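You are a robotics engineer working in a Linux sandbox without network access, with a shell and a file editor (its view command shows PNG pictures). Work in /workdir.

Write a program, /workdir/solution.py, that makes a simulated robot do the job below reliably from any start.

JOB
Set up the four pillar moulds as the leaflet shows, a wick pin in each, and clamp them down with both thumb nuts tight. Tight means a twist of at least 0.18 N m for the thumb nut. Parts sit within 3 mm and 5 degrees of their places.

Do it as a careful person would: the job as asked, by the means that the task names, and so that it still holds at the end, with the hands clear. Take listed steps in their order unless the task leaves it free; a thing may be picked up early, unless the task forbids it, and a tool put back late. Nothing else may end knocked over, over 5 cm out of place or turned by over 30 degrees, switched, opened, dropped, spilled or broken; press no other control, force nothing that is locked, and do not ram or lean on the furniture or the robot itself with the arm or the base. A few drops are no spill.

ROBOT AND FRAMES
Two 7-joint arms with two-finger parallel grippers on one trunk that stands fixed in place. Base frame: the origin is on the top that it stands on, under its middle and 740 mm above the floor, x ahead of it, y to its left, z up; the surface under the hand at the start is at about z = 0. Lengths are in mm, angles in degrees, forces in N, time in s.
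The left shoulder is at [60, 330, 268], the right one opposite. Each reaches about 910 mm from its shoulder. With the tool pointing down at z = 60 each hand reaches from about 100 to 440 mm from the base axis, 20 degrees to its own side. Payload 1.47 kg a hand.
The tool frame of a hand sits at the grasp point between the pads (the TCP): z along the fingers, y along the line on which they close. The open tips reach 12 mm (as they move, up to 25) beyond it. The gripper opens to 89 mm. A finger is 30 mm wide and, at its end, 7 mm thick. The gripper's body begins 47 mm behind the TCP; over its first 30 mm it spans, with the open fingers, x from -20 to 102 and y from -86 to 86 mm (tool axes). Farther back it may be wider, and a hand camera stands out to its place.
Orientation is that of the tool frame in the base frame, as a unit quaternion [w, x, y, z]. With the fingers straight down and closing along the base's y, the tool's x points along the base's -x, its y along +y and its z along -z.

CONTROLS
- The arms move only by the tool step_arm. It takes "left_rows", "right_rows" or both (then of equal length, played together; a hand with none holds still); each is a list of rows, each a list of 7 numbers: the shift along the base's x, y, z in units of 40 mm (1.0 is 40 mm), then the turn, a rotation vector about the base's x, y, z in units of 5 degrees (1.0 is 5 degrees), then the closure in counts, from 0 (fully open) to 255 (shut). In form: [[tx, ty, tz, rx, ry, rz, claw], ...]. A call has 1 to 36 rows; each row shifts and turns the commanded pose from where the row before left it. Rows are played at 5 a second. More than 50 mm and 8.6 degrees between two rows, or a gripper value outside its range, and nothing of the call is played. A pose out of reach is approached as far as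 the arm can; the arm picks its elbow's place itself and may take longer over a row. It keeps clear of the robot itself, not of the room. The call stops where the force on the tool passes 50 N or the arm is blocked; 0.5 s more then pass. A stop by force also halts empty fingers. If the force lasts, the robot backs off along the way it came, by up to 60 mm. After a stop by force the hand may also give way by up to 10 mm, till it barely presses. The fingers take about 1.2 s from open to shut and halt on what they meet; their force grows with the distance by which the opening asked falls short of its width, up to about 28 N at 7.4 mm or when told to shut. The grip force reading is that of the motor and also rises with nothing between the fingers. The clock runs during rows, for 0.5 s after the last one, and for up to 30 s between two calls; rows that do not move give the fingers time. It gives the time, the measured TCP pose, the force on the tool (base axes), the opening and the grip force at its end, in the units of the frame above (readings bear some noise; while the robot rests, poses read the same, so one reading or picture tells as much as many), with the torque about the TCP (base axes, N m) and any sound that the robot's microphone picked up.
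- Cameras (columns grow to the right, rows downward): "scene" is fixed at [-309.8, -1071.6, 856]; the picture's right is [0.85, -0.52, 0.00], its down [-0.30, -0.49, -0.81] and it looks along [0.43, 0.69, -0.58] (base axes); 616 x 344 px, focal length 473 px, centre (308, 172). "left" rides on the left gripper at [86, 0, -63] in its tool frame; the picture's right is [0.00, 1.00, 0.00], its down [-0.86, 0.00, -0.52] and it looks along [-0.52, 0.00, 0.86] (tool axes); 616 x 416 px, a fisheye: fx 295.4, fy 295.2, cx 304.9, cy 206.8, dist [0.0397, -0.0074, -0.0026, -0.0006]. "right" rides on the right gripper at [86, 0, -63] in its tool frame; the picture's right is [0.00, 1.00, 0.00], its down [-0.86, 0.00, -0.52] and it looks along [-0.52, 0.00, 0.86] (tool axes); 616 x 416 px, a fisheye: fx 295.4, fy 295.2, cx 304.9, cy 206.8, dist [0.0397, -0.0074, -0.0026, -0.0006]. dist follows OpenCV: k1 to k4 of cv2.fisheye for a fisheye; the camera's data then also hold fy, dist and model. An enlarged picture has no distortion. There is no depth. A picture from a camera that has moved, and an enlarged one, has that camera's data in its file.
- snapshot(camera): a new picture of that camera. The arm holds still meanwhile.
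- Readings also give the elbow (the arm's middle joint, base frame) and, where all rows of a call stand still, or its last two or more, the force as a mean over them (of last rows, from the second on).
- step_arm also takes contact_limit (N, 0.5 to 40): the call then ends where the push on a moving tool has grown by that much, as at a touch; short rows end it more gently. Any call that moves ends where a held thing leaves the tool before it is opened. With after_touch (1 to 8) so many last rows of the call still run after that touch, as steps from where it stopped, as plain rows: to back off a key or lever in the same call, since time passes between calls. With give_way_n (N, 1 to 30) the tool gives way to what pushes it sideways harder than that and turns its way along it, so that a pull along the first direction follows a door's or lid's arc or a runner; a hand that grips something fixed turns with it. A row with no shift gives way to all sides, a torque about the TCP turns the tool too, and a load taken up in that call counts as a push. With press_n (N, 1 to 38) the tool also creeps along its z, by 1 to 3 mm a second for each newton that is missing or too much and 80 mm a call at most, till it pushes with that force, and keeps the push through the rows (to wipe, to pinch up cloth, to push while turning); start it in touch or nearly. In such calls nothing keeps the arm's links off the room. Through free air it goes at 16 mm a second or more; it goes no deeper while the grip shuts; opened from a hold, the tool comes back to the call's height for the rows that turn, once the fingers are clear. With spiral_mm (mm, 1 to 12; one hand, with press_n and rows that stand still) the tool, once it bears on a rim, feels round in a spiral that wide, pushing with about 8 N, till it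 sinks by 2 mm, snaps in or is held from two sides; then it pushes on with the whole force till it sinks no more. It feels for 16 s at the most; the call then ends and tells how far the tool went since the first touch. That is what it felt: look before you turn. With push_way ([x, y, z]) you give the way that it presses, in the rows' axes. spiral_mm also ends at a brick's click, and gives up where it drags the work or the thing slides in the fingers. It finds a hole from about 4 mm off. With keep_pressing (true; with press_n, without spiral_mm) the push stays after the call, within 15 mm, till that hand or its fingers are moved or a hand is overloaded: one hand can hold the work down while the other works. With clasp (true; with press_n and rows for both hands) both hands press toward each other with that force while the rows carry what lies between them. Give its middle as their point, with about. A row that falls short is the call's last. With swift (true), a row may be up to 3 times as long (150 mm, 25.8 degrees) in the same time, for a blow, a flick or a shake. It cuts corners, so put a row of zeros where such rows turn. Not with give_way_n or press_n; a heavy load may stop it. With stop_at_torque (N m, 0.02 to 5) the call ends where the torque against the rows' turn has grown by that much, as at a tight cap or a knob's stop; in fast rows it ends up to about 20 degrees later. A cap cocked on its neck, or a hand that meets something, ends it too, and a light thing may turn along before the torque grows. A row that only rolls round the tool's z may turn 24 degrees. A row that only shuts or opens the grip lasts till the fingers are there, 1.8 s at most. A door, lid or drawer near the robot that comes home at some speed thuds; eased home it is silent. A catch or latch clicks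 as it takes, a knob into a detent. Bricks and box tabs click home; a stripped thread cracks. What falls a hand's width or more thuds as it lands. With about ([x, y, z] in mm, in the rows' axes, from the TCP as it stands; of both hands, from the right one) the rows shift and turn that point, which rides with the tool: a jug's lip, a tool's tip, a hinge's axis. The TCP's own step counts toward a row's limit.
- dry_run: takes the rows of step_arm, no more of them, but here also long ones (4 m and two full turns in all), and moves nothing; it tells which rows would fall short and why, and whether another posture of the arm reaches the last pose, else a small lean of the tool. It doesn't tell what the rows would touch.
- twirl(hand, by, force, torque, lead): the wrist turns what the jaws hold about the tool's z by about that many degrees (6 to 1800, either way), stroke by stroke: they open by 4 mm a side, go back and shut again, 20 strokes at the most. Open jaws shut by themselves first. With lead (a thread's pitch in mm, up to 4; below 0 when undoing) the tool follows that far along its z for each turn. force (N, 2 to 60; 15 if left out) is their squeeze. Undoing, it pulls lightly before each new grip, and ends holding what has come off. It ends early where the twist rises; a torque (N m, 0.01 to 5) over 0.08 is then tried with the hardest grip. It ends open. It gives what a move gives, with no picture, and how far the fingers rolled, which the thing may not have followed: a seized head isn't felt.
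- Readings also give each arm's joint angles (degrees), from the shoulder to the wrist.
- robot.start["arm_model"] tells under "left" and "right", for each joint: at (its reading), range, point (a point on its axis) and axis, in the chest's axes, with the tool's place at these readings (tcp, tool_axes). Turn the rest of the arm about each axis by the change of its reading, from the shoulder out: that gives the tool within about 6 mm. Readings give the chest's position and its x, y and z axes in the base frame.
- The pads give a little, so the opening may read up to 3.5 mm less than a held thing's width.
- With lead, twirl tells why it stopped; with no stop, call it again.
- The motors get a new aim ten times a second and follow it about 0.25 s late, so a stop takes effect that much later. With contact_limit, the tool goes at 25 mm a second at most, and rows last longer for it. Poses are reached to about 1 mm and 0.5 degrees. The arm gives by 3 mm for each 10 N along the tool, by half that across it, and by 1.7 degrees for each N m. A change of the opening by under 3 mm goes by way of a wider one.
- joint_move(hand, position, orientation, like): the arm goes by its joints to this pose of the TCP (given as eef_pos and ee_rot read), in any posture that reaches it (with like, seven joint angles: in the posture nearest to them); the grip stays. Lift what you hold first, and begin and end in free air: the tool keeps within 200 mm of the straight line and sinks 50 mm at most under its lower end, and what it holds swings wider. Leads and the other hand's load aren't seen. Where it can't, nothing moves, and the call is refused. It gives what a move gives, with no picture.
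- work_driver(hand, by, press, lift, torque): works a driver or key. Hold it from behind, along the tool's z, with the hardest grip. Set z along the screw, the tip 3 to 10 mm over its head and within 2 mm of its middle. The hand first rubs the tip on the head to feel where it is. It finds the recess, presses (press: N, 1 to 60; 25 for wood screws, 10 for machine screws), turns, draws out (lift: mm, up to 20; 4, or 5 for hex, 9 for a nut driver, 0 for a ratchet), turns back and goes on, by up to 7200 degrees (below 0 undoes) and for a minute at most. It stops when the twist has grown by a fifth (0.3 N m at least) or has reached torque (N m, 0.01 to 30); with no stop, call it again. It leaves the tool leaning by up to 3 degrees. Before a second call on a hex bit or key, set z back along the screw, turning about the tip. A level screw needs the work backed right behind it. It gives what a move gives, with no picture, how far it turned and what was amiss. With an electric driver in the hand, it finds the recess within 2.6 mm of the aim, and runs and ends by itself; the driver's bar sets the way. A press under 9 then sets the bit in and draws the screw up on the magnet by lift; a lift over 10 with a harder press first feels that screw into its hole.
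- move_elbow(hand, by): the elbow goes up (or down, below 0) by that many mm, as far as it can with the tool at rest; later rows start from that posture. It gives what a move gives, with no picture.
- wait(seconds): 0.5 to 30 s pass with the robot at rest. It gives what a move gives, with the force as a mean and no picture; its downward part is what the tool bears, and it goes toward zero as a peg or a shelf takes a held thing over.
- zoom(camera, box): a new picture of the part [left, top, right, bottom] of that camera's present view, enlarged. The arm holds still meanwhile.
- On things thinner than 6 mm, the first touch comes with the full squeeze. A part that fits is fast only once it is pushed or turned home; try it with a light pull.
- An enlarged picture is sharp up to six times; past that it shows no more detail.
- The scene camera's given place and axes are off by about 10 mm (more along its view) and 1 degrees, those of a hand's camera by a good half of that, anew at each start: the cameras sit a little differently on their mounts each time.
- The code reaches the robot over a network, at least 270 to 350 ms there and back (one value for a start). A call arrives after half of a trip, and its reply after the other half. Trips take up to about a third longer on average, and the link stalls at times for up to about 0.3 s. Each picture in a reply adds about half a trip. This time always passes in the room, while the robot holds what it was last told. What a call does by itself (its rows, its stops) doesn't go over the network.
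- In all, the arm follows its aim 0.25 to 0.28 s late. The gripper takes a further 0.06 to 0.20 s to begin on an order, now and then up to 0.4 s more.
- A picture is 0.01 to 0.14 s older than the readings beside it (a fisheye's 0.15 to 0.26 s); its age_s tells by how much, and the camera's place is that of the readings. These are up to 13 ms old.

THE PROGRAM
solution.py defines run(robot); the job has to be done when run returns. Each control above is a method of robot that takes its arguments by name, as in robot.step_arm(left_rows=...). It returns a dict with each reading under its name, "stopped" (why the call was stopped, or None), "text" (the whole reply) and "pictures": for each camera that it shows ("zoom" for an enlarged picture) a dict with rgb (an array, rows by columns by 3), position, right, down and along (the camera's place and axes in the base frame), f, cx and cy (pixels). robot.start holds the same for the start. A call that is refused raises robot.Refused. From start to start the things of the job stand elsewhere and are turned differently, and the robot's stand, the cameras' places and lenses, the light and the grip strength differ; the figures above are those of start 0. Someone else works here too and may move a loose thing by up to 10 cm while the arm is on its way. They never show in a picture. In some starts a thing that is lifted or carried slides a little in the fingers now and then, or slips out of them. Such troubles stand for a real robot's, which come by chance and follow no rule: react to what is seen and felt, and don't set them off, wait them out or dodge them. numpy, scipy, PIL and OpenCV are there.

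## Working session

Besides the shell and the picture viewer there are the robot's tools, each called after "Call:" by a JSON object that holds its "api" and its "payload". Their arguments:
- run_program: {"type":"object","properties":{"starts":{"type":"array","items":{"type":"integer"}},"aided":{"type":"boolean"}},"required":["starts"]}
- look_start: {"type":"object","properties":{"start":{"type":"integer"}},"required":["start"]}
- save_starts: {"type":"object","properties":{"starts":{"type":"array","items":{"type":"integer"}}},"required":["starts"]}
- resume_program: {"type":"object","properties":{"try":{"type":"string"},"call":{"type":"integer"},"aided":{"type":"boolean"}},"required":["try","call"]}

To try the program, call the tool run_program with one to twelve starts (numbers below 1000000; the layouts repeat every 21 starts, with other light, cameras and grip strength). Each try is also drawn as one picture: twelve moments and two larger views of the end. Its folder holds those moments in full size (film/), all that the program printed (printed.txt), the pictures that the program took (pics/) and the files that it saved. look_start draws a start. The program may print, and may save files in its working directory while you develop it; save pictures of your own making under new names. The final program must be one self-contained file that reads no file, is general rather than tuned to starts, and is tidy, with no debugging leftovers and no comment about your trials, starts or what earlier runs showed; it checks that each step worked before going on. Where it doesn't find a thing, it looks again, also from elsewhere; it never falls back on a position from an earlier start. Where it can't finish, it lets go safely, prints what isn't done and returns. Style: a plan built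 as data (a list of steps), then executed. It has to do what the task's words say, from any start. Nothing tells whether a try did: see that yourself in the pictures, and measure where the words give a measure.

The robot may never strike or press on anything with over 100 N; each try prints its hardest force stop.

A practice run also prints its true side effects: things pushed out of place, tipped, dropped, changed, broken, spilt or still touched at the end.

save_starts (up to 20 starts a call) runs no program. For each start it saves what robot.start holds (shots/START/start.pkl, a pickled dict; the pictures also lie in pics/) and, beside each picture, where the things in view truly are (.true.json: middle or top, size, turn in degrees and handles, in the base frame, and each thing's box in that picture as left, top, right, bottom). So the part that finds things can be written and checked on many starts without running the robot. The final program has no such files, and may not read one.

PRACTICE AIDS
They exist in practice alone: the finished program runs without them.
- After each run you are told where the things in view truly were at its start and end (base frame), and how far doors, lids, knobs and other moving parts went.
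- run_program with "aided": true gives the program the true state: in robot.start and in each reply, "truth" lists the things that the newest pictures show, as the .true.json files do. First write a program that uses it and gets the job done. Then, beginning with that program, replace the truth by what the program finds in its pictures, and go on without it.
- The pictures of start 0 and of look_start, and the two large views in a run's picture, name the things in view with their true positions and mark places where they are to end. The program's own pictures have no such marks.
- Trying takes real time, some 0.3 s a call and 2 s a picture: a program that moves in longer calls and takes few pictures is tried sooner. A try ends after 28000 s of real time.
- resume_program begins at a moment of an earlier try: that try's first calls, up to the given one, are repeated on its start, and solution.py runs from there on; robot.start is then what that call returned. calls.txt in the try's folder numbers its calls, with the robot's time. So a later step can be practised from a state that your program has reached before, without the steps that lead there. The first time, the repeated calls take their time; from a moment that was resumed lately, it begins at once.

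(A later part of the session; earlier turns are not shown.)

```bash
cd /workdir; cat src/d_vision.py
```

```text
# ------------------------------------------------- pictures and edge fitting

CHANNELS = {"red": (0.45, -0.55, -0.55), "yellow": (0.15, 0.15, -1.0), "green": (-0.9, 0.5, -0.25),
            "blue": (-0.75, -0.35, 0.45), "light": (0.33, 0.34, 0.33)}
SHIFT_X, SHIFT_Y, SHIFT_Z, TURN_X, TURN_Y, TURN_Z = np.eye(6)


class Mount:
    """What is learnt about a hand's camera: how it sits (shift and turn), and its arm's offset."""

    def __init__(self):
        self.error = np.zeros(9)


class View:
    """A picture of a hand camera, with its place and the pixels that the fingers hide."""

    def __init__(self, picture, mount, opening=FULL_OPENING):
        self.mount = mount
        self.rgb = picture["rgb"]
        axes = np.column_stack([picture[name] for name in ("right", "down", "along")])
        self.given = Pose(picture["position"], Rotation.from_matrix(axes).as_matrix())
        self.focal = np.array([picture["f"], picture.get("fy", picture["f"])])
        self.centre = np.array([picture["cx"], picture["cy"]])
        self.distortion = picture.get("dist") if picture.get("model") == "fisheye" else None
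        self.opening = opening
        self.open_pixels = self.mask_hand()

    @property
    def eye(self):
        error = self.mount.error
        return (self.given @ Pose(error[:3], turn(error[3:6]))).shifted(error[6:])

    @property
    def tool(self):
        return (self.given @ CAMERA_ON_TOOL.inverse()).shifted(self.mount.error[6:])

    def project(self, points):
        eye = self.eye
        local = (points - eye.at) @ eye.axes
        if self.distortion is None:
            return self.centre + self.focal * local[..., :2] / np.maximum(local[..., 2:], 1e-3)
        radius = np.hypot(local[..., :1], local[..., 1:2]) + 1e-9
        angle = np.arctan2(radius, local[..., 2:])
        bent = angle * np.polyval([*self.distortion[::-1], 1], np.minimum(angle, 1.3) ** 2)
        return self.centre + self.focal * local[..., :2] * bent / radius

    def frame_mask(self):
        rows, columns = self.rgb.shape[:2]
        mask = np.zeros((rows, columns), np.uint8)
        mask[3:-3, 3:-3] = 1
        if self.distortion is not None:
            v, u = np.mgrid[:rows, :columns]
            mask[np.hypot(u - self.centre[0], v - self.centre[1]) > 1.07 * self.focal[0]] = 0
        return mask

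    def mask_hand(self):
        return self.blank(self.frame_mask(), finger_hulls(self.opening) + [PALM_HULL], self.tool)

    def blank(self, mask, hulls, pose, margin=1.2):
        for hull in hulls:
            grown = hull + margin * np.sign(hull - hull.mean(axis=0))
            pixels = np.clip(self.project(pose.apply(grown)), -5000, 5000).astype(np.int32)
            cv2.fillConvexPoly(mask, cv2.convexHull(pixels), 0)
        return mask

    def sample(self, image, pixels, smooth=True):
        flat = np.clip(pixels, -9, 2000).astype(np.float32).reshape(len(pixels), -1, 2)
        values = cv2.remap(image, flat, None, cv2.INTER_LINEAR if smooth else cv2.INTER_NEAREST)
        return values.reshape(pixels.shape[:-1] + image.shape[2:])

    def shows(self, pixels):
        return self.sample(self.open_pixels, pixels, smooth=False) > 0


def hidden_by(blocks, eye, points):
    """Which points lie behind one of the blocks."""
    hidden = np.zeros(len(points), bool)
    ray = eye - points
    for block in blocks:
        below_top = (block.top - points[:, 2]) / np.maximum(ray[:, 2], 1e-3)
        nearest = np.sum((block.at - points)[:, :2] * ray[:, :2], axis=1) / (np.sum(ray[:, :2] ** 2, axis=1) + 1e-9)
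        for share in (np.minimum(nearest, below_top), below_top):
            hidden |= (below_top > 0.005) & (block.beside(points + np.clip(share, 0.005, 1)[:, None] * ray) < 0)
    return hidden


class Scan:
    """The edge strength along short lines across a shape's edges, as one view shows them."""

    def __init__(self, view, shape, pose, reach, blocks=()):
        self.view, eye = view, view.eye
        points, tangents, outward, signs = shape.seen_from(
            pose.inverse().apply(eye.at), np.linalg.norm(eye.at - pose.at) < 0.45 * view.focal[0])
        world = pose.apply(points)
        pixels = view.project(world)
        keep = view.shows(pixels) & ~hidden_by(blocks, eye.at, world) if len(points) else np.zeros(0, bool)
        self.count = int(keep.sum())
        self.share = self.count / max(len(points), 1)
        if self.count < 8:
            self.count = 0
            return
        self.points, world, self.pixels, signs = points[keep], world[keep], pixels[keep], signs[keep]
        along = unit(view.project(world + 0.1 * tangents[keep] @ pose.axes.T) - self.pixels)
        across = along[:, ::-1] * [1, -1]
        out = view.project(world + 0.1 * outward[keep] @ pose.axes.T) - self.pixels
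        self.across = across * np.where(np.sum(across * out, axis=1) < 0, -1, 1)[:, None]
        self.scale = float(np.median(np.linalg.norm(world - eye.at, axis=1)) / view.focal[0])    # mm a pixel
        steps = int(2 * reach / self.scale) + 8
        self.offsets = np.arange(-steps, steps + 1) * 0.5
        lines = self.pixels[:, None] + self.offsets[:, None] * self.across[:, None]
        width = np.clip(0.5 / self.scale, 0.7, 2.5)
        rgb = np.mean([view.sample(view.rgb, lines + side * width * along[:, None]) for side in (-1, 0, 1)], axis=0)
        blur = np.clip(0.35 / self.scale, 1.3, 3.0)
        slope = ndimage.gaussian_filter1d(rgb, blur, axis=1, order=1, mode="nearest") * blur
        if shape.channel == "grey":
            strength = np.sqrt(np.mean(slope ** 2, axis=2))
        else:
            slope = slope @ CHANNELS[shape.channel]
            strength = np.where(signs[:, None] == 0, np.abs(slope), np.maximum(-signs[:, None] * slope, 0))
        self.strength = strength / (0.012 * (rgb.mean(axis=(1, 2))[:, None] + 40)) * view.shows(lines)

    def misfit(self, pose, found):
        """Distances (mm) from the shape's edges at this pose to the found ones."""
        moved = self.view.project(pose.apply(self.points)) - self.pixels
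        return (np.sum(moved * self.across, axis=1) - found) * self.scale

    def gradient(self, pose, freedoms):
        return np.column_stack([self.misfit(pose.nudged(0.1 * freedom), 0) / 0.1 for freedom in freedoms])

    def votes(self, shifts, coarseness):
        """Summed support for each row of edge shifts (mm)."""
        support = self.strength / (self.strength + 2.5)
        support = ndimage.maximum_filter1d(support, 1 + 2 * int(coarseness / self.scale), axis=1)
        column = np.rint(2 * shifts / self.scale).astype(int) + len(self.offsets) // 2
        return support[np.arange(self.count), np.clip(column, 0, len(self.offsets) - 1)].sum(axis=1)

    def peaks(self, spread):
        """Offset (pixels) and weight of the clearest edge near each point."""
        middle = self.strength[:, 1:-1]
        is_peak = (middle >= self.strength[:, :-2]) & (middle > self.strength[:, 2:])
        nearness = np.exp(-0.5 * (self.offsets[1:-1] / max(spread / self.scale, 1.2)) ** 2)
        best = np.argmax(is_peak * np.sqrt(middle) * nearness, axis=1) + 1
        left, top, right = (self.strength[np.arange(self.count), best + k] for k in (-1, 0, 1))
        found = self.offsets[best] + 0.25 * np.clip((right - left) / np.maximum(2 * top - left - right, 1e-6), -1, 1)
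        return found, np.clip(top - 0.7, 0, 1) * is_peak[np.arange(self.count), best - 1]


@dataclass
class Fit:
    pose: Pose
    quality: float = 0.0     # share of the edges in view that were found where they belong
    points: int = 0
    scans: tuple = ()


def fit(shape, pose, views, freedoms, spans, blocks=(), guesses=1):
    """Move a shape till its edges lie on those in the views.

    `freedoms` are the ways in which it may move (rows for Pose.nudged) and `spans` how far it
    is searched along each; a span of 0 leaves that freedom to the final, local adjustment.
    With several `guesses`, that many rough matches and the given pose are followed up.
    """
    freedoms, spans = np.array(freedoms, float), np.array(spans, float)
    size = np.abs(shape.samples[:, 0]).max()
    lever = np.linalg.norm(freedoms[:, :3], axis=1) + np.radians(np.linalg.norm(freedoms[:, 3:], axis=1)) * size

    def scans_at(reach):
        return [scan for scan in (Scan(view, shape, pose, reach, blocks) for view in views) if scan.count]

    if (spans * lever).max() > 0.6:
        scans = scans_at(np.linalg.norm(spans * lever))
        if not scans:
            return Fit(pose)
        cells = 8 if np.count_nonzero(spans) < 4 else 4
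        grid = np.stack(np.meshgrid(*[np.linspace(-span, span, 2 * cells + 1 if span else 1) for span in spans]), -1)
        grid = grid.reshape(-1, len(spans))
        coarseness = (spans * lever).max() / cells
        votes = sum(scan.votes(grid @ scan.gradient(pose, freedoms).T, coarseness) for scan in scans)
        votes = votes - 1e-3 * np.abs(grid).sum(axis=1)
        fits = [fit(shape, pose, views, freedoms, spans * 0, blocks)] if guesses > 1 else []
        for _ in range(guesses):
            best = grid[np.argmax(votes)]
            votes[np.all(np.abs(grid - best) <= 0.3 * spans, axis=1)] = 0
            fits.append(fit(shape, pose.nudged(best @ freedoms), views, freedoms, spans * 0.25, blocks))
        return max(fits, key=lambda found: found.quality - 0.01 * np.linalg.norm(found.pose.at - pose.at))
    for spread in (0.7, 0.5, 0.35, 0.25):
        scans = scans_at(1.5)
        if not scans:
            return Fit(pose)
        found = [scan.peaks(spread) for scan in scans]
        gradient = np.vstack([scan.gradient(pose, freedoms) for scan in scans])
        gap = np.concatenate([offset * scan.scale for scan, (offset, _) in zip(scans, found)])
        blur = np.concatenate([np.full(scan.count, max(spread, 0.6 * scan.scale)) for scan in scans])
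        clarity = np.concatenate([weight for _, weight in found])
        change = np.zeros(len(freedoms))
        for _ in range(4):
            weight = clarity / (blur ** 2 + (gap - gradient @ change) ** 2) ** 2 * blur ** 2
            change = np.linalg.solve(gradient.T * weight @ gradient + 0.3 * np.diag(lever ** 2), gradient.T * weight @ gap)
        pose = pose.nudged(change @ freedoms)
    close = np.abs(gap - gradient @ change) < np.maximum(0.5, 1.7 * blur)
    return Fit(pose, float(np.mean(clarity * close)), len(gap), scans)


def calibrate(mounts, sightings):
    """Adjust the camera mounts and the places of upright parts together.

    `sightings` pairs each part with the scans in which it was found.
    """
    rows = [(index, scan, *scan.peaks(max(0.5, 1.2 * scan.scale)))
            for index, (_, scans) in enumerate(sightings) for scan in scans]
    prior = np.tile([4, 4, 4, 0.6, 0.6, 0.6, 0.5, 0.5, 0.5], len(mounts))
    starts = [part.pose for part, _ in sightings]

    def unpack(values):
        for mount, error in zip(mounts, values[:len(prior)].reshape(-1, 9)):
            mount.error = error.copy()
        return [start.shifted([*shift, 0]) for start, shift in zip(starts, values[len(prior):].reshape(-1, 2))]

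    def misfit(values):
        poses = unpack(values)
        gaps = [scan.misfit(poses[index], found) * clarity / (0.25 + 0.4 * scan.scale)
                for index, scan, found, clarity in rows]
        gaps = np.concatenate(gaps)
        return np.concatenate([0.3 * np.sign(gaps) * np.sqrt(np.log1p(gaps ** 2)), values[:len(prior)] / prior,
                               values[len(prior):] / 20])

    first = np.concatenate([mount.error for mount in mounts] + [np.zeros(2 * len(sightings))])
    solution = least_squares(lambda step: misfit(first + step - 1), np.ones(len(first)), diff_step=1e-3, max_nfev=8)
    for (part, _), pose in zip(sightings, unpack(first + solution.x - 1)):
        part.pose = pose
```

```bash
cd /workdir; cat src/e_arm.py src/g_scene.py
```

```text
# ------------------------------------------------------------------ the arms

SIDES = ("left", "right")
SHOULDER = {"left": np.array([60.0, 330, 268]), "right": np.array([60.0, -330, 268])}
JOINT_SIGNS = {"left": np.array([-1, 1, -1, 1, -1, 1, -1]), "right": np.ones(7)}
JOINT_RANGES = np.array([[-175, 175], [-116, 118], [-175, 175], [-3, 181], [-175, 175], [-95, 178], [-175, 175]])
UPPER_ARM, FOREARM, WRIST = np.array([52.5, 0, 293]), np.array([-77.5, 0, 342.5]), np.array([-76, 0, 246.8])
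CLAW_STEP = 0.349        # mm of opening for each count of closure


class Trouble(Exception):
    """A step did not go as it should have."""


def tool_pose(at, yaw, tilt=0.0):
    """The tool pointing down; at yaw 0 its camera is on the robot's side, and a tilt lifts the camera."""
    return Pose(at, turn_z(yaw) @ turn_y(tilt) @ POINTING_DOWN)


def posture(side, pose):
    """The easiest elbow-up joint angles for a tool pose and their strain, or None."""
    def about(axis, angles):
        return Rotation.from_rotvec(np.outer(angles, np.eye(3)[axis])).as_matrix()

    def dot(a, b):
        return np.sum(a * b, axis=1, keepdims=True)

    def frame(first, second):
        return np.stack([first, second, np.cross(first, second)], axis=2)

    roll = np.radians(np.tile(np.arange(-168, 169, 3.0), 2))
    branch = np.repeat([1, -1], len(roll) // 2)[:, None]
    hand = pose.axes @ np.diag([-1, -1, 1]) @ about(2, -roll)
    wrist = pose.at - hand @ WRIST - SHOULDER[side]
    bend = (dot(wrist, wrist)[:, 0] - UPPER_ARM @ UPPER_ARM - FOREARM @ FOREARM) \
        / (2 * np.linalg.norm(UPPER_ARM) * np.linalg.norm(FOREARM))
    elbow = np.arccos(np.clip(bend, -1, 1)) + np.arctan2(*UPPER_ARM[::2]) - np.arctan2(*FOREARM[::2])
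    forearm = about(1, elbow)
    line, own_line = unit(wrist), unit(UPPER_ARM + forearm @ FOREARM)
    own_side = forearm[:, :, 2] - dot(forearm[:, :, 2], own_line) * own_line
    pitch_axis = hand[:, :, 1] - dot(hand[:, :, 1], line) * line
    swing = -dot(forearm[:, :, 2], own_line) * dot(hand[:, :, 1], line) \
        / np.sqrt(dot(own_side, own_side) * dot(pitch_axis, pitch_axis) + 1e-12)
    sideways = np.clip(swing, -1, 1) * unit(pitch_axis) \
        + branch * np.sqrt(np.clip(1 - swing ** 2, 0, 1)) * np.cross(line, unit(pitch_axis))
    upper = frame(line, sideways) @ frame(own_line, unit(own_side)).transpose(0, 2, 1)
    rest = (upper @ forearm).transpose(0, 2, 1) @ hand
    way = np.where(upper[:, 2, 0] > 0, -1, 1)
    joints = np.degrees(np.column_stack([
        np.arctan2(way * upper[:, 1, 2], way * upper[:, 0, 2]), way * np.arccos(np.clip(upper[:, 2, 2], -1, 1)),
        np.arctan2(way * upper[:, 2, 1], -way * upper[:, 2, 0]), elbow,
        np.arctan2(-rest[:, 0, 1], rest[:, 1, 1]), np.arctan2(-rest[:, 2, 0], rest[:, 2, 2]), roll]))
    usable = (np.abs(bend) < 0.995) & (np.abs(swing[:, 0]) <= 1) & ((upper @ UPPER_ARM)[:, 2] > 60) \
        & np.all((joints > JOINT_RANGES[:, 0] + 2) & (joints < JOINT_RANGES[:, 1] - 2), axis=1)
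    if not usable.any():
        return None
    size = np.abs(joints[usable])
    strain = size[:, 2] + size[:, 4] + 3 * np.maximum(size[:, 3] - 170, 0) + 2 * np.maximum(45 - size[:, 3], 0) \
        + np.maximum(size[:, 6] - 150, 0)
    return joints[usable][np.argmin(strain)] * JOINT_SIGNS[side], float(strain.min())


class Link:
    """The way to the robot; it keeps the newest readings."""

    def __init__(self, robot):
        self.robot, self.readings = robot, robot.start

    def call(self, control, **arguments):
        reply = getattr(self.robot, control)(**arguments)
        if "left_eef_pos" in reply:
            self.readings = reply
        return reply


class Arm:
    """One arm with its gripper and camera.  Poses are in the frame that the cameras agree on."""

    def __init__(self, link, side):
        self.link, self.side = link, side
        self.mount = Mount()
        self.claw = 0.0
        self.biases = []
        self.lens = link.readings["pictures"][side]
        self.view_of(self.lens)

    def reading(self, name):
        return np.array(self.link.readings[f"{self.side}_{name}"], float)

    @property
    def bias(self):
        return np.mean(self.biases, axis=0) + self.mount.error[6:]

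    @property
    def pose(self):
        axes = Rotation.from_quat(np.roll(self.reading("ee_rot"), -1)).as_matrix()
        return Pose(self.reading("eef_pos") + self.bias, axes)

    @property
    def opening(self):
        return float(self.reading("grip_width"))

    def view_of(self, picture):
        view = View(picture, self.mount, self.opening)
        self.biases.append(view.tool.at - self.mount.error[6:] - self.reading("eef_pos"))
        return view

    def snapshot(self):
        return self.view_of(self.link.call("snapshot", camera=self.side)["pictures"][self.side])

    def zoom(self, points):
        """An enlarged picture that takes in these points."""
        camera = (self.pose @ CAMERA_ON_TOOL).shifted(-self.mount.error[6:])
        whole = View({**self.lens, "position": camera.at, **dict(zip(("right", "down", "along"), camera.axes.T))},
                     self.mount)
        limit = np.array(whole.rgb.shape[1::-1])
        pixels = np.clip(whole.project(points), 0, limit)
        half = np.clip(np.ptp(pixels, axis=0).max() / 2 + 6, 50, limit[1] / 2)
        middle = np.clip((pixels.min(axis=0) + pixels.max(axis=0)) / 2, half, limit - half)
        box = [int(value) for value in (*(middle - half), *(middle + half))]
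        return self.view_of(self.link.call("zoom", camera=self.side, box=box)["pictures"]["zoom"])

    def rows_along(self, poses, stride=42.0, swing=8.0):
        """Rows for step_arm that lead from the present pose through these poses."""
        poses = [self.pose, *poses]
        moves = np.array([[*(b.at - a.at), *turn_between(a.axes, b.axes)] for a, b in zip(poses, poses[1:])])
        lengths = np.maximum(np.linalg.norm(moves[:, :3], axis=1) / stride, np.linalg.norm(moves[:, 3:], axis=1) / swing)
        rows = []
        for move, count in zip(moves, np.maximum(np.ceil(lengths), 1).astype(int)):
            rows += [[*(move[:3] / count / 40), *(move[3:] / count / 5), self.claw]] * count
        return [[float(value) for value in row] for row in rows]

    def play(self, rows, **options):
        """Play rows; tells why they were stopped, if they were."""
        for first in range(0, len(rows), 36):
            reply = self.link.call("step_arm", **{f"{self.side}_rows": rows[first:first + 36]}, **options)
            if reply["stopped"]:
                return reply["stopped"]
        return None

    def still(self, count=1, **options):
        return self.play([[0, 0, 0, 0, 0, 0, self.claw]] * count, **options)

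    def move(self, *poses, stride=42.0, swing=8.0):
        """Go through free air."""
        stopped = self.play(self.rows_along(poses, stride, swing))
        if stopped or np.linalg.norm(self.pose.at - poses[-1].at) > 8:
            raise Trouble(f"the {self.side} arm did not get through ({stopped})")

    def feel(self, pose, limit, stride=4.0):
        """Go toward a pose till the tool meets something; tells whether it did."""
        return self.play(self.rows_along([pose], stride, 2.0), contact_limit=limit) is not None

    def settle(self, pose, within=0.35):
        """Take out what the last move fell short by."""
        for gain in (1.0, 0.7, 0.7):
            now = self.pose
            change = np.concatenate([pose.at - now.at, turn_between(now.axes, pose.axes)])
            if np.linalg.norm(change * [1, 1, 0.4, 1.2, 1.2, 1.2]) < within:
                return
            self.move(now.nudged(gain * change))

    def reaches(self, poses):
        rows = self.rows_along(poses, 400.0, 60.0)
        reply = self.link.call("dry_run", **{f"{self.side}_rows": rows})
        if "fall short" in reply["text"]: log("dry", len(rows), reply["text"][:400])
        return "fall short" not in reply["text"]

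    def jump(self, pose):
        """Go by the joints into the easiest posture for a pose in free air; tells whether it could."""
        best = posture(self.side, pose)
        if best is None:
            return False
        try:
            reply = self.link.call("joint_move", hand=self.side, position=(pose.at - self.bias).tolist(),
                                   orientation=np.roll(Rotation.from_matrix(pose.axes).as_quat(), 1).tolist(),
                                   like=best[0].tolist())
        except self.link.robot.Refused:
            return False
        if reply["stopped"]:
            raise Trouble(f"the {self.side} arm did not get through ({reply['stopped']})")
        return True

    def aim_fingers(self, opening):
        """The opening that the next rows ask for."""
        self.claw = float(np.clip((FULL_OPENING - opening) / CLAW_STEP, 0, 255))

    def set_fingers(self, opening):
        self.aim_fingers(opening)
        self.still()


# ------------------------------------------------------ room, routes and grasps

ROBOT_BLOCKS = [Block(np.zeros(3), 52, 48), Block(np.array([5.0, 0, 0]), 12, 125, (38, 18)),     # mast
                *(Block(at, radius, top) for at in SHOULDER.values() for radius, top in ((64, 16), (48, 330)))]
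LEAFLET_HALF, LEAFLET_TOP, LEAFLET_LEAN = 177.0, 285.0, 28.0
TILTS = (0, 10, -10, 20, -20, 30, 40)
LEAST_ROOM = 3.0
SAFE_Z = 118.0       # finger tips at this height pass over every loose part


class Scene:
    """Where everything is."""

    def __init__(self, parts, leaflet, clutter):
        self.parts, self.leaflet, self.clutter = parts, leaflet, clutter
        self.plate = self.of_kind("plate")[0]

    def of_kind(self, kind):
        return [part for part in self.parts if part.kind == kind]

    def blocks(self, without=()):
        return [block for part in self.parts if part not in without for block in part.blocks()]

    def room(self, points, blocks):
        """The least distance from these points to anything that they could meet."""
        low, high = points.min(axis=0), points.max(axis=0)
        middle, span = (low + high) / 2, np.linalg.norm((high - low)[:2]) / 2
        near = [block for block in [*blocks, *ROBOT_BLOCKS] if block.top > low[2] - 1 and block.beside(middle) < span + 30]
        back, along, up = self.leaflet.inverse().apply(points).T
        lean = np.radians(LEAFLET_LEAN)
        leaflet = outside(up * np.sin(lean) - back * np.cos(lean), np.abs(along) - LEAFLET_HALF, up - LEAFLET_TOP)
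        return float(min(30, leaflet.min(), self.clutter.distance(points).min(),
                         *(block.distance(points).min() for block in near)))


def arm_room(side, points):
    """How far these points of a hand stay outside the margins that the arms keep from their columns."""
    return min((np.hypot(*(points - at)[:, :2].T) - np.where((name != side) & (points[:, 2] > 150), 125, 80)).min()
               for name, at in SHOULDER.items())


def tool_yaw(pose):
    return heading(pose.axes[:, 1]) - 90


def spin(side, pose):
    """The tool's yaw against its arm's direction; the wrist cannot turn through 0."""
    return (tool_yaw(pose) - heading(pose.at - SHOULDER[side])) % 360


def arc(side, start, goal, height, pull):
    """Poses that go up, swing about the arm's base, drawn in by `pull`, and come down."""
    ends = np.array([(apart(pose.at, SHOULDER[side]), heading(pose.at - SHOULDER[side]), spin(side, pose),
                      max(pose.at[2], height)) for pose in (start, goal)])
    leans = [turn_z(-tool_yaw(pose)) @ pose.axes for pose in (start, goal)]
    lean = turn_between(*leans)
    outward, around, twist, rise = ends[1] - ends[0]
    length = np.linalg.norm([abs(outward) + 3.2 * pull, np.radians(around) * ends[:, 0].max(), rise])
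    count = int(max(length / 36, np.hypot(around + twist, np.linalg.norm(lean)) / 7)) + 2
    poses = []
    for share in np.interp(np.arange(count + 1), [0, 1, count - 1, count], [0, 0.5 / (count - 1), 1 - 0.5 / (count - 1), 1]):
        radius, direction, own, z = ends[0] + share * (ends[1] - ends[0])
        at = SHOULDER[side] * [1, 1, 0] + turn_z(direction) @ [radius - pull * np.sin(np.pi * share), 0, z]
        poses.append(Pose(at, turn_z(direction + own) @ turn(share * lean) @ leans[0]))
    return poses + [goal]


def routes(scene, side, start, goal, body, without=()):
    """Ways from one pose to another on which the hand and its load (`body`) touch nothing, the shortest first."""
    blocks = scene.blocks(without)
    lowest = STUD_TOP + 12 - min(pose.apply(body)[:, 2].min() - pose.at[2] for pose in (start, goal))
    at_ends = min(12, *(scene.room(pose.apply(body), blocks) - 1 for pose in (start, goal)))
    for height, pull in ((0, 0), (0, 70), (290, 0), (290, 70), (360, 0), (290, 150), (360, 100), (420, 60)):
        poses = arc(side, start, goal, max(height, lowest), pull)
        if all(posture(side, pose) for pose in poses[::2]) \
                and all(arm_room(side, pose.apply(body)) > -8 for pose in poses) \
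                and all(scene.room(pose.apply(body), blocks) >= at_ends for pose in poses):
            yield poses


def grip_pose(part, pose, yaw, tilt):
    """The tool's pose when it holds a part that stands at `pose`."""
    tool = tool_pose(pose.at, yaw, tilt)
    tips = tool.axes[:, 2] * (tip_reach(2 * part.radius) + 0.4)
    corner = 15 * abs(tool.axes[2, 0])
    return tool.shifted(UP * (GRIP_Z[part.kind] + corner) - tips + min(part.height / 3, 12) * tool.axes[:, 2] * [1, 1, 0])


def open_width(part, play):
    return min(FULL_OPENING, round(2 * part.radius + 2 * play))


@dataclass
class Grasp:
    part: Part
    side: str
    pick: Pose       # the tool where it takes the part
    drop: Pose       # and where it lets go
    cost: float


def tool_options(scene, part, pose, side, tilt, play):
    """Tool poses with room and reach to grip a part at a pose, each with its cost."""
    blocks = [block for block in scene.blocks([part]) if apart(block.at, pose.at) > 4 or max(block.half) > 20]
    hands = [hand_points(open_width(part, gap), 5) for gap in (0, play)]
    yaws = (pose.yaw, pose.yaw + 180) if part.kind == "bar" else range(0, 360, 10)
    options = []
    for yaw in yaws:
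        tool = grip_pose(part, pose, yaw, tilt)
        fits = [posture(side, Pose([*tool.at[:2], z], tool.axes)) for z in (tool.at[2], tool.at[2] + 160)]
        if not (8 < spin(side, tool) < 352 and all(fits)):
            continue
        strain = max(strain for _, strain in fits)
        margin = min(arm_room(side, tool.apply(hands[1]) + UP * rise) for rise in (0, 110))
        room = min(scene.room(tool.apply(points), blocks) for points in hands) if margin > -6 else 0
        if room >= LEAST_ROOM:
            options.append((tool, max(20 - room, 0) ** 2 / 8 + max(12 - margin, 0) + 0.06 * strain + 0.4 * max(strain - 90, 0)))
    return options


def grasps(scene, part, seat, busy=None):
    """Ways to take a part from where it is to a seat, the best first.  `busy` is the side now at work."""
    found = []
    for tilt in TILTS:
        if found and min(grasp.cost for grasp in found) < 0.8 * abs(tilt):
            continue
        for side in SIDES:
            picks = tool_options(scene, part, part.pose, side, tilt, 7)
            drops = tool_options(scene, part, seat, side, tilt, 5) if picks else []
            for pick, pick_cost in picks if drops else ():
                costs = [cost + 0.015 * abs(spin(side, drop) - spin(side, pick)) for drop, cost in drops]
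                total = pick_cost + min(costs) + 0.8 * abs(tilt) + 2 * (side != busy)
                found.append(Grasp(part, side, pick, drops[np.argmin(costs)][0], total))
    return sorted(found, key=lambda grasp: grasp.cost)
```

```bash
cd /workdir; cat src/h_job.py dev/x2.py dev/dbg.py dev/lib.py dev/build.sh dev/ov.py
```

```text
# ------------------------------------------------------------------- the work

MIRROR = {"left": 1, "right": -1}
SURVEY = [(430, 130, 20), (350, 0, 90), (170, 100, 170), (330, 250, 180), (450, 430, -30), (330, 520, 200)]


def camera_pose(at, yaw, tilt):
    """The tool pose that puts its camera at a point."""
    tool = tool_pose(np.zeros(3), yaw, tilt)
    return tool.shifted(at - tool.apply(CAMERA_ON_TOOL.at))


def outline(part, pose):
    return pose.apply(np.concatenate(part.hulls()))


class Job:
    def __init__(self, robot):
        self.link = Link(robot)
        self.arms = {side: Arm(self.link, side) for side in SIDES}
        self.busy = None
        self.scene = None
        self.load = self.hold = None       # the part in the hand, and its pose in the tool frame

    # -- getting about

    def rest_pose(self, side):
        return tool_pose([200, 700 * MIRROR[side], 380], -110 * MIRROR[side])

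    def park(self, side):
        arm = self.arms[side]
        gate = SHOULDER[side] * [1, 1, 0] + 380 * unit((arm.pose.at - SHOULDER[side]) * [1, 1, 0]) + UP * 380
        if arm.pose.at[2] < 340:
            self.travel(arm, tool_pose(gate, tool_yaw(arm.pose)))
        if not arm.jump(self.rest_pose(side)):
            raise Trouble(f"the {side} arm found no way aside")

    def use(self, side):
        if self.busy not in (None, side):
            self.park(self.busy)
        self.busy = side
        return self.arms[side]

    def body(self, arm):
        points = hand_points(round(max(arm.opening, FULL_OPENING - CLAW_STEP * arm.claw)), 10)
        return np.vstack([points, self.hold.apply(surface(self.load.hulls(), 8))]) if self.load else points

    def travel(self, arm, goal):
        for poses in routes(self.scene, arm.side, arm.pose, goal, self.body(arm), [self.load]):
            if arm.reaches(poses[::1 + len(poses) // 24] + [goal]):
                return arm.move(*poses)
        raise Trouble(f"the {arm.side} arm found no route")

    # -- taking and placing

    def take(self, grasp):
        part, arm = grasp.part, self.use(grasp.side)
        tips = part.pose.at[2] + GRIP_Z[part.kind]
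        arm.aim_fingers(open_width(part, 7))
        self.travel(arm, grasp.pick.shifted(UP * max(SAFE_Z - tips, part.height + 15 - GRIP_Z[part.kind])))
        view = arm.snapshot()
        freedoms, spans = ([SHIFT_X, SHIFT_Y, TURN_Z], [4, 4, 1]) if part.kind == "bar" else ([SHIFT_X, SHIFT_Y], [4, 4])
        found = fit(part.shape, part.pose, [view], freedoms, spans, self.scene.blocks([part]))
        log("see", part, found.pose.at - part.pose.at, found.quality, view=view, items=[(part.shape, found.pose)])
        pick = found.pose @ part.pose.inverse() @ grasp.pick
        part.pose = found.pose
        above = pick.shifted(UP * (part.height + 8 - GRIP_Z[part.kind]))
        arm.move(above)
        arm.settle(above, 0.6)
        if arm.feel(pick, 6):
            raise Trouble(f"the fingers met something at the {part}")
        arm.set_fingers(0)
        log("grip", arm.opening, arm.reading("finger_force"), arm.pose.at - pick.at, arm.reading("ft_force"))
        if abs(arm.opening + 1.2 - 2 * part.radius) > 3.2:
            raise Trouble(f"the fingers did not get hold of the {part}")
        self.load, self.hold = part, arm.pose.inverse() @ part.pose
        self.hold.at[1] = 0
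        arm.move(arm.pose.shifted(UP * 12), stride=6)
        return arm

    def measure_load(self, arm, views):
        """Find how the part sits in the fingers now."""
        part, tool = self.load, views[0].tool
        pose = tool @ self.hold
        across = tool.axes[:, 1]
        rock = [*np.cross(np.radians(across), pose.at - tool.apply(UP * 12)), *across]
        freedoms = [[*tool.axes[:, 0], 0, 0, 0], [*tool.axes[:, 2], 0, 0, 0], rock, [*across, 0, 0, 0]]
        views[0].open_pixels = views[0].mask_hand() if part.kind in ("pin", "nut") else views[0].frame_mask()
        found = fit(part.shape, pose, views, freedoms, [3, 5, 4, 0], guesses=4)
        hold = tool.inverse() @ found.pose
        log("hold", hold.at - self.hold.at, turn_between(self.hold.axes, hold.axes), found.quality, view=views[0], items=[(part.shape, found.pose)])
        self.hold = hold
        views[0].open_pixels = views[0].blank(views[0].mask_hand(), part.hulls(), found.pose)

    def tool_for(self, seat, like):
        """The tool pose near `like` that brings the load upright onto a seat."""
        held = like @ self.hold
        lean = np.cross(held.axes[:, 2], UP)
        upright = turn(unit(lean) * held.lean) @ held.axes
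        return Pose(seat.at, seat.axes if self.load.kind == "bar" else upright) @ self.hold.inverse()

    def set_in(self, arm, seat, drop, support):
        part = self.load
        kind = part.kind
        stack = max([ENTRY_Z[kind]] + [block.top for block in self.scene.blocks([part]) if apart(block.at, seat.at) < 4 and max(block.half) < 20])
        self.travel(arm, drop.shifted(UP * (stack + 20 - seat.at[2])))
        view = arm.zoom(np.vstack([outline(part, arm.pose @ self.hold), outline(part, seat.shifted(UP * (ENTRY_Z[kind] - SEAT_Z[kind])))]))
        self.measure_load(arm, [view])
        shape, pose = support
        found = fit(shape, pose, [view], [SHIFT_X, SHIFT_Y], [2.5, 2.5], [b for b in self.scene.blocks([part]) if apart(b.at, pose.at) > 1 or b.top < pose.at[2] + 25 and kind == "cap"])
        log("seat", found.pose.at - pose.at, found.quality, found.points, view=view, items=[(shape, found.pose)])
        seat = seat.shifted(found.pose.at - pose.at)
        seated = self.tool_for(seat, drop)
        ready = seated.shifted(UP * (ENTRY_Z[kind] - SEAT_Z[kind] + 3))
        arm.move(Pose([*ready.at[:2], arm.pose.at[2] - 8], ready.axes), ready, stride=25)
        arm.settle(ready)
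        log("ready", arm.pose.at - ready.at, turn_between(ready.axes, arm.pose.axes))
        touched = arm.feel(seated.shifted(-UP * 6), 5, 2.5)
        log("touch", touched, arm.pose.at - seated.at, arm.reading("ft_force"))
        if kind == "nut":
            return seat
        if arm.pose.at[2] - seated.at[2] > 1:
            arm.still(4, press_n=8, push_way=[0, 0, -1])
            log("press", arm.pose.at - seated.at, arm.reading("ft_force"), self.link.readings["text"][-300:])
        if arm.pose.at[2] - seated.at[2] > 2.5:
            arm.still(2, press_n=10, spiral_mm=3, push_way=[0, 0, -1])
            log("spiral", arm.pose.at - seated.at, arm.reading("ft_force"), self.link.readings["text"][-400:])
        return seat

    def let_go(self, arm):
        part = self.load
        part.pose = arm.pose @ self.hold
        self.load = None
        arm.set_fingers(open_width(part, 5))
        arm.move(arm.pose.shifted(UP * (part.height - GRIP_Z[part.kind] + 6)), stride=12)
        arm.move(arm.pose.shifted(UP * 25))

    def check(self, arm, part):
        view = arm.zoom(outline(part, part.pose))
        found = fit(part.shape, part.pose, [view], [SHIFT_X, SHIFT_Y, SHIFT_Z, TURN_X, TURN_Y], [2, 2, 3, 0, 0], self.scene.blocks([part]), 4)
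        log("check", self.scene.plate.pose.inverse().apply(found.pose.at), found.pose.lean, found.quality, view=view, items=[(part.shape, found.pose)])


class NoClutter:
    def distance(s,p): return np.minimum(715-p[:,0],outside(510-p[:,1],p[:,2]-300))
TUB=dict(zip(('widest','wide','slim','slimmest'),COLOURS))
def run(robot):
    job=Job(robot); arms=job.arms
    T=[('plate',None,394,106,0,-96),('foot','red',454,351),('foot','yellow',213,351),('foot','green',366,348),('foot','blue',351,453),('pin',None,389,-92),('pin',None,424,-184),('pin',None,503,-122),('pin',None,511,-178),
       ('tube','red',526,352),('tube','yellow',426,457),('tube','green',70,227),('tube','blue',236,184),('cap','red',292,-189),('cap','yellow',276,113),('cap','green',262,16),('cap','blue',448,-246),('bar',None,499,115,14,-90),('nut',None,622,364),('nut',None,174,0)]
    parts=[Part(t[0],t[1],Pose([t[2]-.4,t[3]-.9,t[4] if len(t)>4 else 0],turn_z(t[5] if len(t)>4 else 0))) for t in T]
    sc=job.scene=Scene(parts,Pose([541,110,0]),NoClutter())
    sc.plate.pose=Pose([393.61,104.89,0],turn_z(-96.12))
    arms['left'].mount.error=np.array([-2.2,0.12,3.51,-0.2,0.25,-0.16,0.14,0.26,-0.27]); arms['right'].mount.error=np.array([-0.29,3.34,-13.83,-0.4,-0.23,-0.07,-0.1,-0.21,0.19])
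    for a in arms.values(): p=a.pose; a.move(Pose([*p.at[:2],max(350,p.at[2])],p.axes))
    job.park('right'); job.busy='left'
    done={}
    for k in('foot','pin','tube','cap'):
        for i,c in enumerate(COLOURS):
            p=sc.of_kind(k)[i]; seat=sc.plate.pose@Pose([RECESS_AT[c],0,SEAT_Z[k]])
            sup=sc.plate if k=='foot' else done['tube' if k=='cap' else 'foot',c]
            if k!='foot': seat.at[:2]=sup.pose.at[:2]
            G=grasps(sc,p,seat,job.busy)
            for n in range(8):
                g=G[0]; log('==',p,g.side,g.cost,tool_yaw(g.pick),180-g.pick.lean,job.link.readings['time'])
                try: arm=job.take(g); break
                except Trouble as e: log(e); G=[h for h in G if h.side!=g.side or np.linalg.norm(turn_between(h.pick.axes,g.pick.axes))>35]
            seat=job.set_in(arm,seat,g.drop,(sup.shape,sup.pose)); job.let_go(arm); job.check(arm,p)
            p.pose=seat; done[k,c]=p
import pickle
np.set_printoptions(precision=2,suppress=True,linewidth=200)
_N=[0]
def log(*a,view=None,items=()):
    tag=''
    if view is not None:
        _N[0]+=1; tag='[%03d]'%_N[0]
        im=view.rgb.copy()
        cv2.drawContours(im,cv2.findContours(view.open_pixels,cv2.RETR_LIST,cv2.CHAIN_APPROX_NONE)[0],-1,(0,255,255),1)
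        for shape,pose in items:
            P=shape.seen_from(pose.inverse().apply(view.eye.at),np.linalg.norm(view.eye.at-pose.at)<.45*view.focal[0])[0]
            if len(P):
              for u,v in view.project(pose.apply(P)):
                if 0<=u<im.shape[1] and 0<=v<im.shape[0]: cv2.circle(im,(int(round(u)),int(round(v))),1,(255,0,255),-1)
        cv2.putText(im,tag+str(a[0]),(5,20),0,.7,(255,255,0),2)
        cv2.imwrite('o%03d.jpg'%_N[0],im[...,::-1])
        pickle.dump(dict(rgb=view.rgb,position=view.given.at,right=view.given.axes[:,0],down=view.given.axes[:,1],along=view.given.axes[:,2],f=view.focal[0],fy=view.focal[1],cx=view.centre[0],cy=view.centre[1],dist=view.distortion,model='fisheye' if view.distortion is not None else None,error=view.mount.error,opening=view.opening,poses=[(p.at,p.axes) for _,p in items]),open('v%03d.pkl'%_N[0],'wb'))
    open('log.txt','a').write(' '.join(str(round(x,2)) if isinstance(x,float) else str(x) for x in (*a,tag))+'\n')
import glob,sys,os,pickle,time
os.environ.setdefault('OMP_NUM_THREADS','1')
for f in sorted(glob.glob('/workdir/src/*.py')): exec(compile(open(f).read(),f,'exec'))
sys.path.insert(0,'/workdir/dev')
from truth import load
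np.set_printoptions(precision=2,suppress=True,linewidth=170)
def overlay(view,items,scale=1):
    im=cv2.resize(view.rgb,None,fx=scale,fy=scale,interpolation=cv2.INTER_CUBIC).copy()
    m=cv2.resize(view.open_pixels,None,fx=scale,fy=scale,interpolation=cv2.INTER_NEAREST)
    cv2.drawContours(im,cv2.findContours(m,cv2.RETR_LIST,cv2.CHAIN_APPROX_NONE)[0],-1,(0,255,255),1)
    for shape,pose in items:
        P=shape.seen_from(pose.inverse().apply(view.eye.at),np.linalg.norm(view.eye.at-pose.at)<.45*view.focal[0])[0]
        for u,v in (view.project(pose.apply(P))+.5)*scale-.5:
            if 0<=u<im.shape[1] and 0<=v<im.shape[0]: cv2.circle(im,(int(round(u)),int(round(v))),1,(255,0,255),-1)
    return im
def save(ims,cols=3,out='/tmp/t.png'):
    h=max(i.shape[0] for i in ims); w=max(i.shape[1] for i in ims); cols=min(cols,len(ims)); rows=(len(ims)+cols-1)//cols
    W=np.zeros((h*rows,w*cols,3),np.uint8)
    for k,i in enumerate(ims):
        if i.ndim==2: i=np.dstack([i]*3)
        W[k//cols*h:k//cols*h+i.shape[0],k%cols*w:k%cols*w+i.shape[1]]=np.clip(i,0,255)
    cv2.imwrite(out,W[...,::-1])

def getv(run,n):
    d=pickle.load(open(f'/workdir/runs/{run}/v{n:03d}.pkl','rb')); m=Mount(); m.error=d['error']; return View(d,m,d['opening']),[Pose(*p) for p in d['poses']]
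def crop(v,items,c,half,scale):
    im=overlay(v,items,scale); u=(v.project(np.array(c,float))*scale).astype(int); h=half*scale
    im=cv2.copyMakeBorder(im,h,h,h,h,0); return im[max(u[1],0):u[1]+2*h,max(u[0],0):u[0]+2*h]
#!/bin/bash
# usage: build.sh [extra.py]  -> solution.py = src/*.py (+ extra)
cd /workdir; cat src/*.py $@ > solution.py; python3 -m py_compile solution.py && wc -l solution.py
import sys,cv2,numpy as np
# ov.py RUN cols n1 n2 ...
r=sys.argv[1]; cols=int(sys.argv[2]); ims=[cv2.imread(f'/workdir/runs/{r}/o{int(n):03d}.jpg') for n in sys.argv[3:]]
sc=1 if len(ims)<=4 else .75
ims=[cv2.resize(i,None,fx=sc,fy=sc,interpolation=cv2.INTER_AREA) for i in ims if i is not None]
h=max(i.shape[0] for i in ims); w=max(i.shape[1] for i in ims); rows=(len(ims)+cols-1)//cols
W=np.zeros((h*rows,w*cols,3),np.uint8)
for k,i in enumerate(ims): W[k//cols*h:k//cols*h+i.shape[0],k%cols*w:k%cols*w+i.shape[1]]=i
cv2.imwrite('/tmp/t.png',W)
```

```bash
cd /workdir; cat dev/x1.py dev/cal.py dev/truth.py; ls runs; cat runs/016_start1/log.txt | cut -c1-200 | head -60
```

```text
import pickle
SURVEY=[(430,130,20),(350,0,90),(170,100,170),(330,250,180),(450,430,-30),(330,520,200)]
def run(robot):
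    link=Link(robot); arms={s:Arm(link,s) for s in SIDES}; out=[]; T=list(robot.start['truth'])
    def keep(tag,arm,v,extra=None):
        out.append(dict(tag=tag,side=arm.side,view=dict(rgb=v.rgb,position=v.given.at,right=v.given.axes[:,0],down=v.given.axes[:,1],along=v.given.axes[:,2],f=v.focal[0],fy=v.focal[1],cx=v.centre[0],cy=v.centre[1],dist=v.distortion,model='fisheye' if v.distortion is not None else None),reading=arm.reading('eef_pos'),rot=arm.reading('ee_rot'),opening=arm.opening,extra=extra))
    orig=link.call
    def call(c,**k):
        r=orig(c,**k)
        for t in r.get('truth') or []:
            if not any(t['name']==u['name'] and np.linalg.norm(np.subtract(t['centre'],u['centre']))<5 for u in T): T.append(t)
        return r
    link.call=call
    sg={'left':1,'right':-1}
    for a in arms.values(): p=a.pose; a.move(Pose([*p.at[:2],max(350,p.at[2])],p.axes))
    def park(s): assert arms[s].jump(tool_pose([200,700*sg[s],380],-110*sg[s]))
    def cam_at(c,yaw,tilt):
        R=tool_pose([0,0,0],yaw,tilt); return Pose(np.array(c)-R.apply(CAMERA_ON_TOOL.at),R.axes)
    park('right')
    for s in SIDES:
        a=arms[s]
        for x,y,yaw in SURVEY:
            assert a.jump(cam_at([x,y*sg[s],410],yaw*sg[s],20)); keep('survey',a,a.snapshot())
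        col=[t for t in T if t['name'].split()[-1] in('foot','cap')]
        t=min(col,key=lambda t:apart(t['centre'],[270,30*sg[s]])); P=np.array(t['centre'],float)
        az=heading(P-SHOULDER[s])
        a.jump(tool_pose([*P[:2],300],az+30))
        for spin,z,tilt,off in[(30,185,0,0),(130,185,0,0),(230,185,0,0),(330,185,0,0),(300,300,0,60),(210,200,25,0),(120,300,0,60),(50,200,25,0),(100,185,0,-40),(280,185,0,-40)]:
            R=tool_pose([*P[:2],z],az+spin,tilt); R=R.shifted(-turn_z(az+spin)@[off+tilt*2,0,0])
            if not a.jump(R): print('no',s,spin); continue
            keep('cal',a,a.zoom(P+35*np.array([[1,1,0],[-1,1,0],[1,-1,0],[-1,-1,0]])),t['name'])
        pl=[t for t in T if 'plate' in t['name']][0]; PL=Pose([*pl['centre'][:2],0],turn_z(pl['yaw']))
        def box(c,r): return np.array(c)+r*np.array([[1,1,0],[-1,1,0],[1,-1,0],[-1,-1,0]])
        for x,yaw in ([(-90,10),(90,10),(-90,100),(90,-80)] if s=='left' else [(-90,0),(90,0)]):
            c=PL.apply([x,0,0])
            if not a.jump(tool_pose([c[0]-20,c[1],230],yaw+pl['yaw']+90+(0 if abs(wrap(yaw+pl['yaw']+90-heading(c-SHOULDER[s])))>15 else 30))): print('no plate',s,x,yaw); continue
            keep('plate',a,a.zoom(PL.apply([[x+dx,dy,0] for dx in(-95,95) for dy in(-50,50)])))
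            keep('stud',a,a.zoom(box(PL.apply([np.sign(x)*150,0,130]),10)))
            keep('whole',a,a.snapshot())
        park(s)
    pickle.dump(dict(out=out,T=T),open('cal.pkl','wb'))
from lib import *
def getcal(s,use=lambda i,o:True,verbose=False):
    D=pickle.load(open(f'/workdir/runs/012_start{s}/cal.pkl','rb')); T=D['T']; O=D['out']
    mounts={'left':Mount(),'right':Mount()}
    for o in O: o['v']=View(o['view'],mounts[o['side']],o['opening'])
    parts=[(Part(t['name'].split()[-1],t['name'].split()[0],Pose([*t['centre'][:2],0])),t) for t in T if t['name'].split()[-1] in('foot','cap') and t['name'].split()[0] in COLOURS]
    for span,tags in ((12,['survey']),(3,['survey']),(5,['survey','cal']),(1.5,['survey','cal'])):
        S=[]
        for p,t in parts:
            sc=[]
            for i,o in enumerate(O):
                if o['tag'] not in tags or not use(i,o): continue
                f=fit(p.shape,p.pose,[o['v']],[SHIFT_X,SHIFT_Y],[span,span])
                if f.points and f.scans[0].share>0.8 and f.scans[0].scale<1.9 and f.quality>0.7: sc+=f.scans
            S.append((p,sc))
        calibrate(list(mounts.values()),S)
    return D,mounts,parts
import pickle,numpy as np
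def load(s):
    d=pickle.load(open(f'/workdir/data/survey{s}.pkl','rb')); T=[]
    for tr in [v['truth'] for v in d['views']]+[d['truth'],d['start']['truth']]:
        for t in tr or []:
            if not any(t['name']==u['name'] and np.linalg.norm(np.subtract(t['centre'],u['centre']))<5 for u in T): T.append(t)
    return d,T
if __name__=='__main__':
    for s in range(21):
        d,T=load(s)
        print(s,len(d['views']),len(T),[(t['name'][:9],t['centre'],t['size'] if s<3 else '',t['yaw']) for t in T if not any(w in t['name'] for w in('foot','cap','tube','pin','plate'))])
002_start1
004_start1
005_start1
006_start1
007_start3
008_start0
009_start1
009_start2
009_start3
009_start4
009_start5
009_start6
009_start7
009_start8
010_start10
010_start11
010_start12
010_start13
010_start14
010_start15
010_start16
010_start17
010_start18
010_start19
010_start20
010_start9
011_start1
012_start1
012_start10
012_start15
012_start7
013_start1
014_start1
015_start1
015_start2
015_start3
015_start4
016_start1
== red foot left 13.19 30.0 10.0 6.2 
see red foot [-1.28 -0.13  0.  ] 1.0 [001]
grip 58.0 27.2 [0.14 0.71 1.25] [-0.4 -0.6  0. ] 
hold [-0.81 -0.2   0.7 ] [ 0.   -0.63 -0.  ] 0.83 [002]
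seat [-0.05  0.22  0.  ] 1.0 26 [003]
ready [0.1  0.08 0.26] [0.12 0.   0.08] 
touch True [ 0.5  -0.22 -0.24] [0.1 0.5 0.6] 
check [-100.01   -0.25    9.55] 0.86 0.85 [004]
== yellow foot left 18.69 -180.0 20.0 33.5 
see yellow foot [0.88 0.23 0.  ] 1.0 [005]
grip 52.0 27.3 [ 1.   -1.33  0.93] [-0.8  0.2  0.7] 
hold [-0.98 -0.23  0.6 ] [-0.    0.43  0.  ] 0.93 [006]
seat [0.43 0.56 0.  ] 1.0 32 [007]
ready [ 0.52  0.72 -0.48] [-0.25  0.02  0.32] 
touch True [-0.88  0.02 -0.08] [-0.8  0.2  1. ] 
check [-26.69  -0.13   9.33] 0.36 0.89 [008]
== green foot left 0.3 -90.0 0.0 69.4 
see green foot [ 0.5  -0.03  0.  ] 1.0 [009]
grip 45.6 27.1 [0.35 0.99 0.46] [0.  0.4 0.3] 
hold [ 0.21 -0.23  0.56] [-0.   -0.47  0.  ] 0.9 [010]
seat [0.17 0.19 0.  ] 1.0 30 [011]
ready [ 0.43 -0.5   0.09] [ 0.09 -0.33  0.1 ] 
touch True [-0.27 -0.5   4.19] [ 0.  -0.5  0.3] 
press [-0.47 -0.4  -0.61] [-3.5  4.1  8.7] h: 89.1
right_finger_force: 0.1
right_joint angles: [-73.3, -15.3, 3.4, 107.7, 1.0, 87.5, -0.1]
right_elbow: [54.5, -301.9, 563.9]
left joints allow a turn about the tool's z of: [320.0, -70.0]
chest position: [-0.0, -0.1, 268.1]
chest axes: [[1.0, 0.0, 0.0001], [0.0, 1.0, 0.0], [-0.0001, 0.0, 1.0]] 
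check [41.79  0.33  9.92] 1.45 0.97 [012]
== blue foot left 26.96 50.0 20.0 104.9 
see blue foot [0.13 0.07 0.  ] 0.99 [013]
grip 38.7 27.2 [-0.61 -0.63  0.13] [0.4 0.2 0.8] 
hold [ 0.93 -0.18  0.94] [-0.    2.39 -0.  ] 0.88 [014]
seat [0.21 1.11 0.  ] 0.99 33 [015]
ready [ 0.07  0.   -0.43] [-0.16  0.08  0.11] 
touch True [ 0.07 -0.3   4.47] [0.  1.2 1. ] 
press [ 0.07 -0.7   0.87] [-2.5  0.1  0.7] p_width: 89.1
right_finger_force: 0.0
right_joint angles: [-73.3, -15.3, 3.4, 107.7, 0.9, 87.5, -0.1]
right_elbow: [53.8, -302.3, 564.6]
left joints allow a turn about the tool's z of: [320.0, -100.0]
chest position: [-0.0, -0.1, 268.1]
chest axes: [[1.0, 0.0, 0.0], [0.0, 1.0, 0.0], [0.0, 0.0, 1.0]] 
check [103.24   0.01   9.86] 0.83 0.89 [016]
== pin left 0.27 80.0 0.0 147.7 
see pin [-0.02 -1.    0.  ] 0.77 [017]
grip 5.2 26.4 [ 0.66  0.89 -0.83] [-0.5  1.1 -0.2] 
hold [-3.43 -0.04  3.49] [ 0.   -0.42 -0.  ] 0.94 [018]
seat [ 0.17 -0.6   0.  ] 1.0 76 [019]
ready [-0.07 -0.09  0.7 ] [ 0.06  0.03 -0.02] 
touch True [-0.17  0.01 -0.  ] [-1.1 -0.9  0.4] 
check [-98.29  -0.34  15.97] 4.06 0.34 [020]
== pin left 0.52 -100.0 0.0 180.6 
see pin [-1.2  -1.04  0.  ] 0.82 [021]
grip 4.8 27.1 [-0.08 -0.87  0.61] [0.5 0.1 0.1] 
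hold [-0.17 -0.06  3.47] [ 0.   -1.76 -0.  ] 0.94 [022]
seat [-0.2  -1.16  0.  ] 0.95 95 [023]
ready [ 0.94 -0.1  -0.44] [0.1  0.08 0.36] 
```

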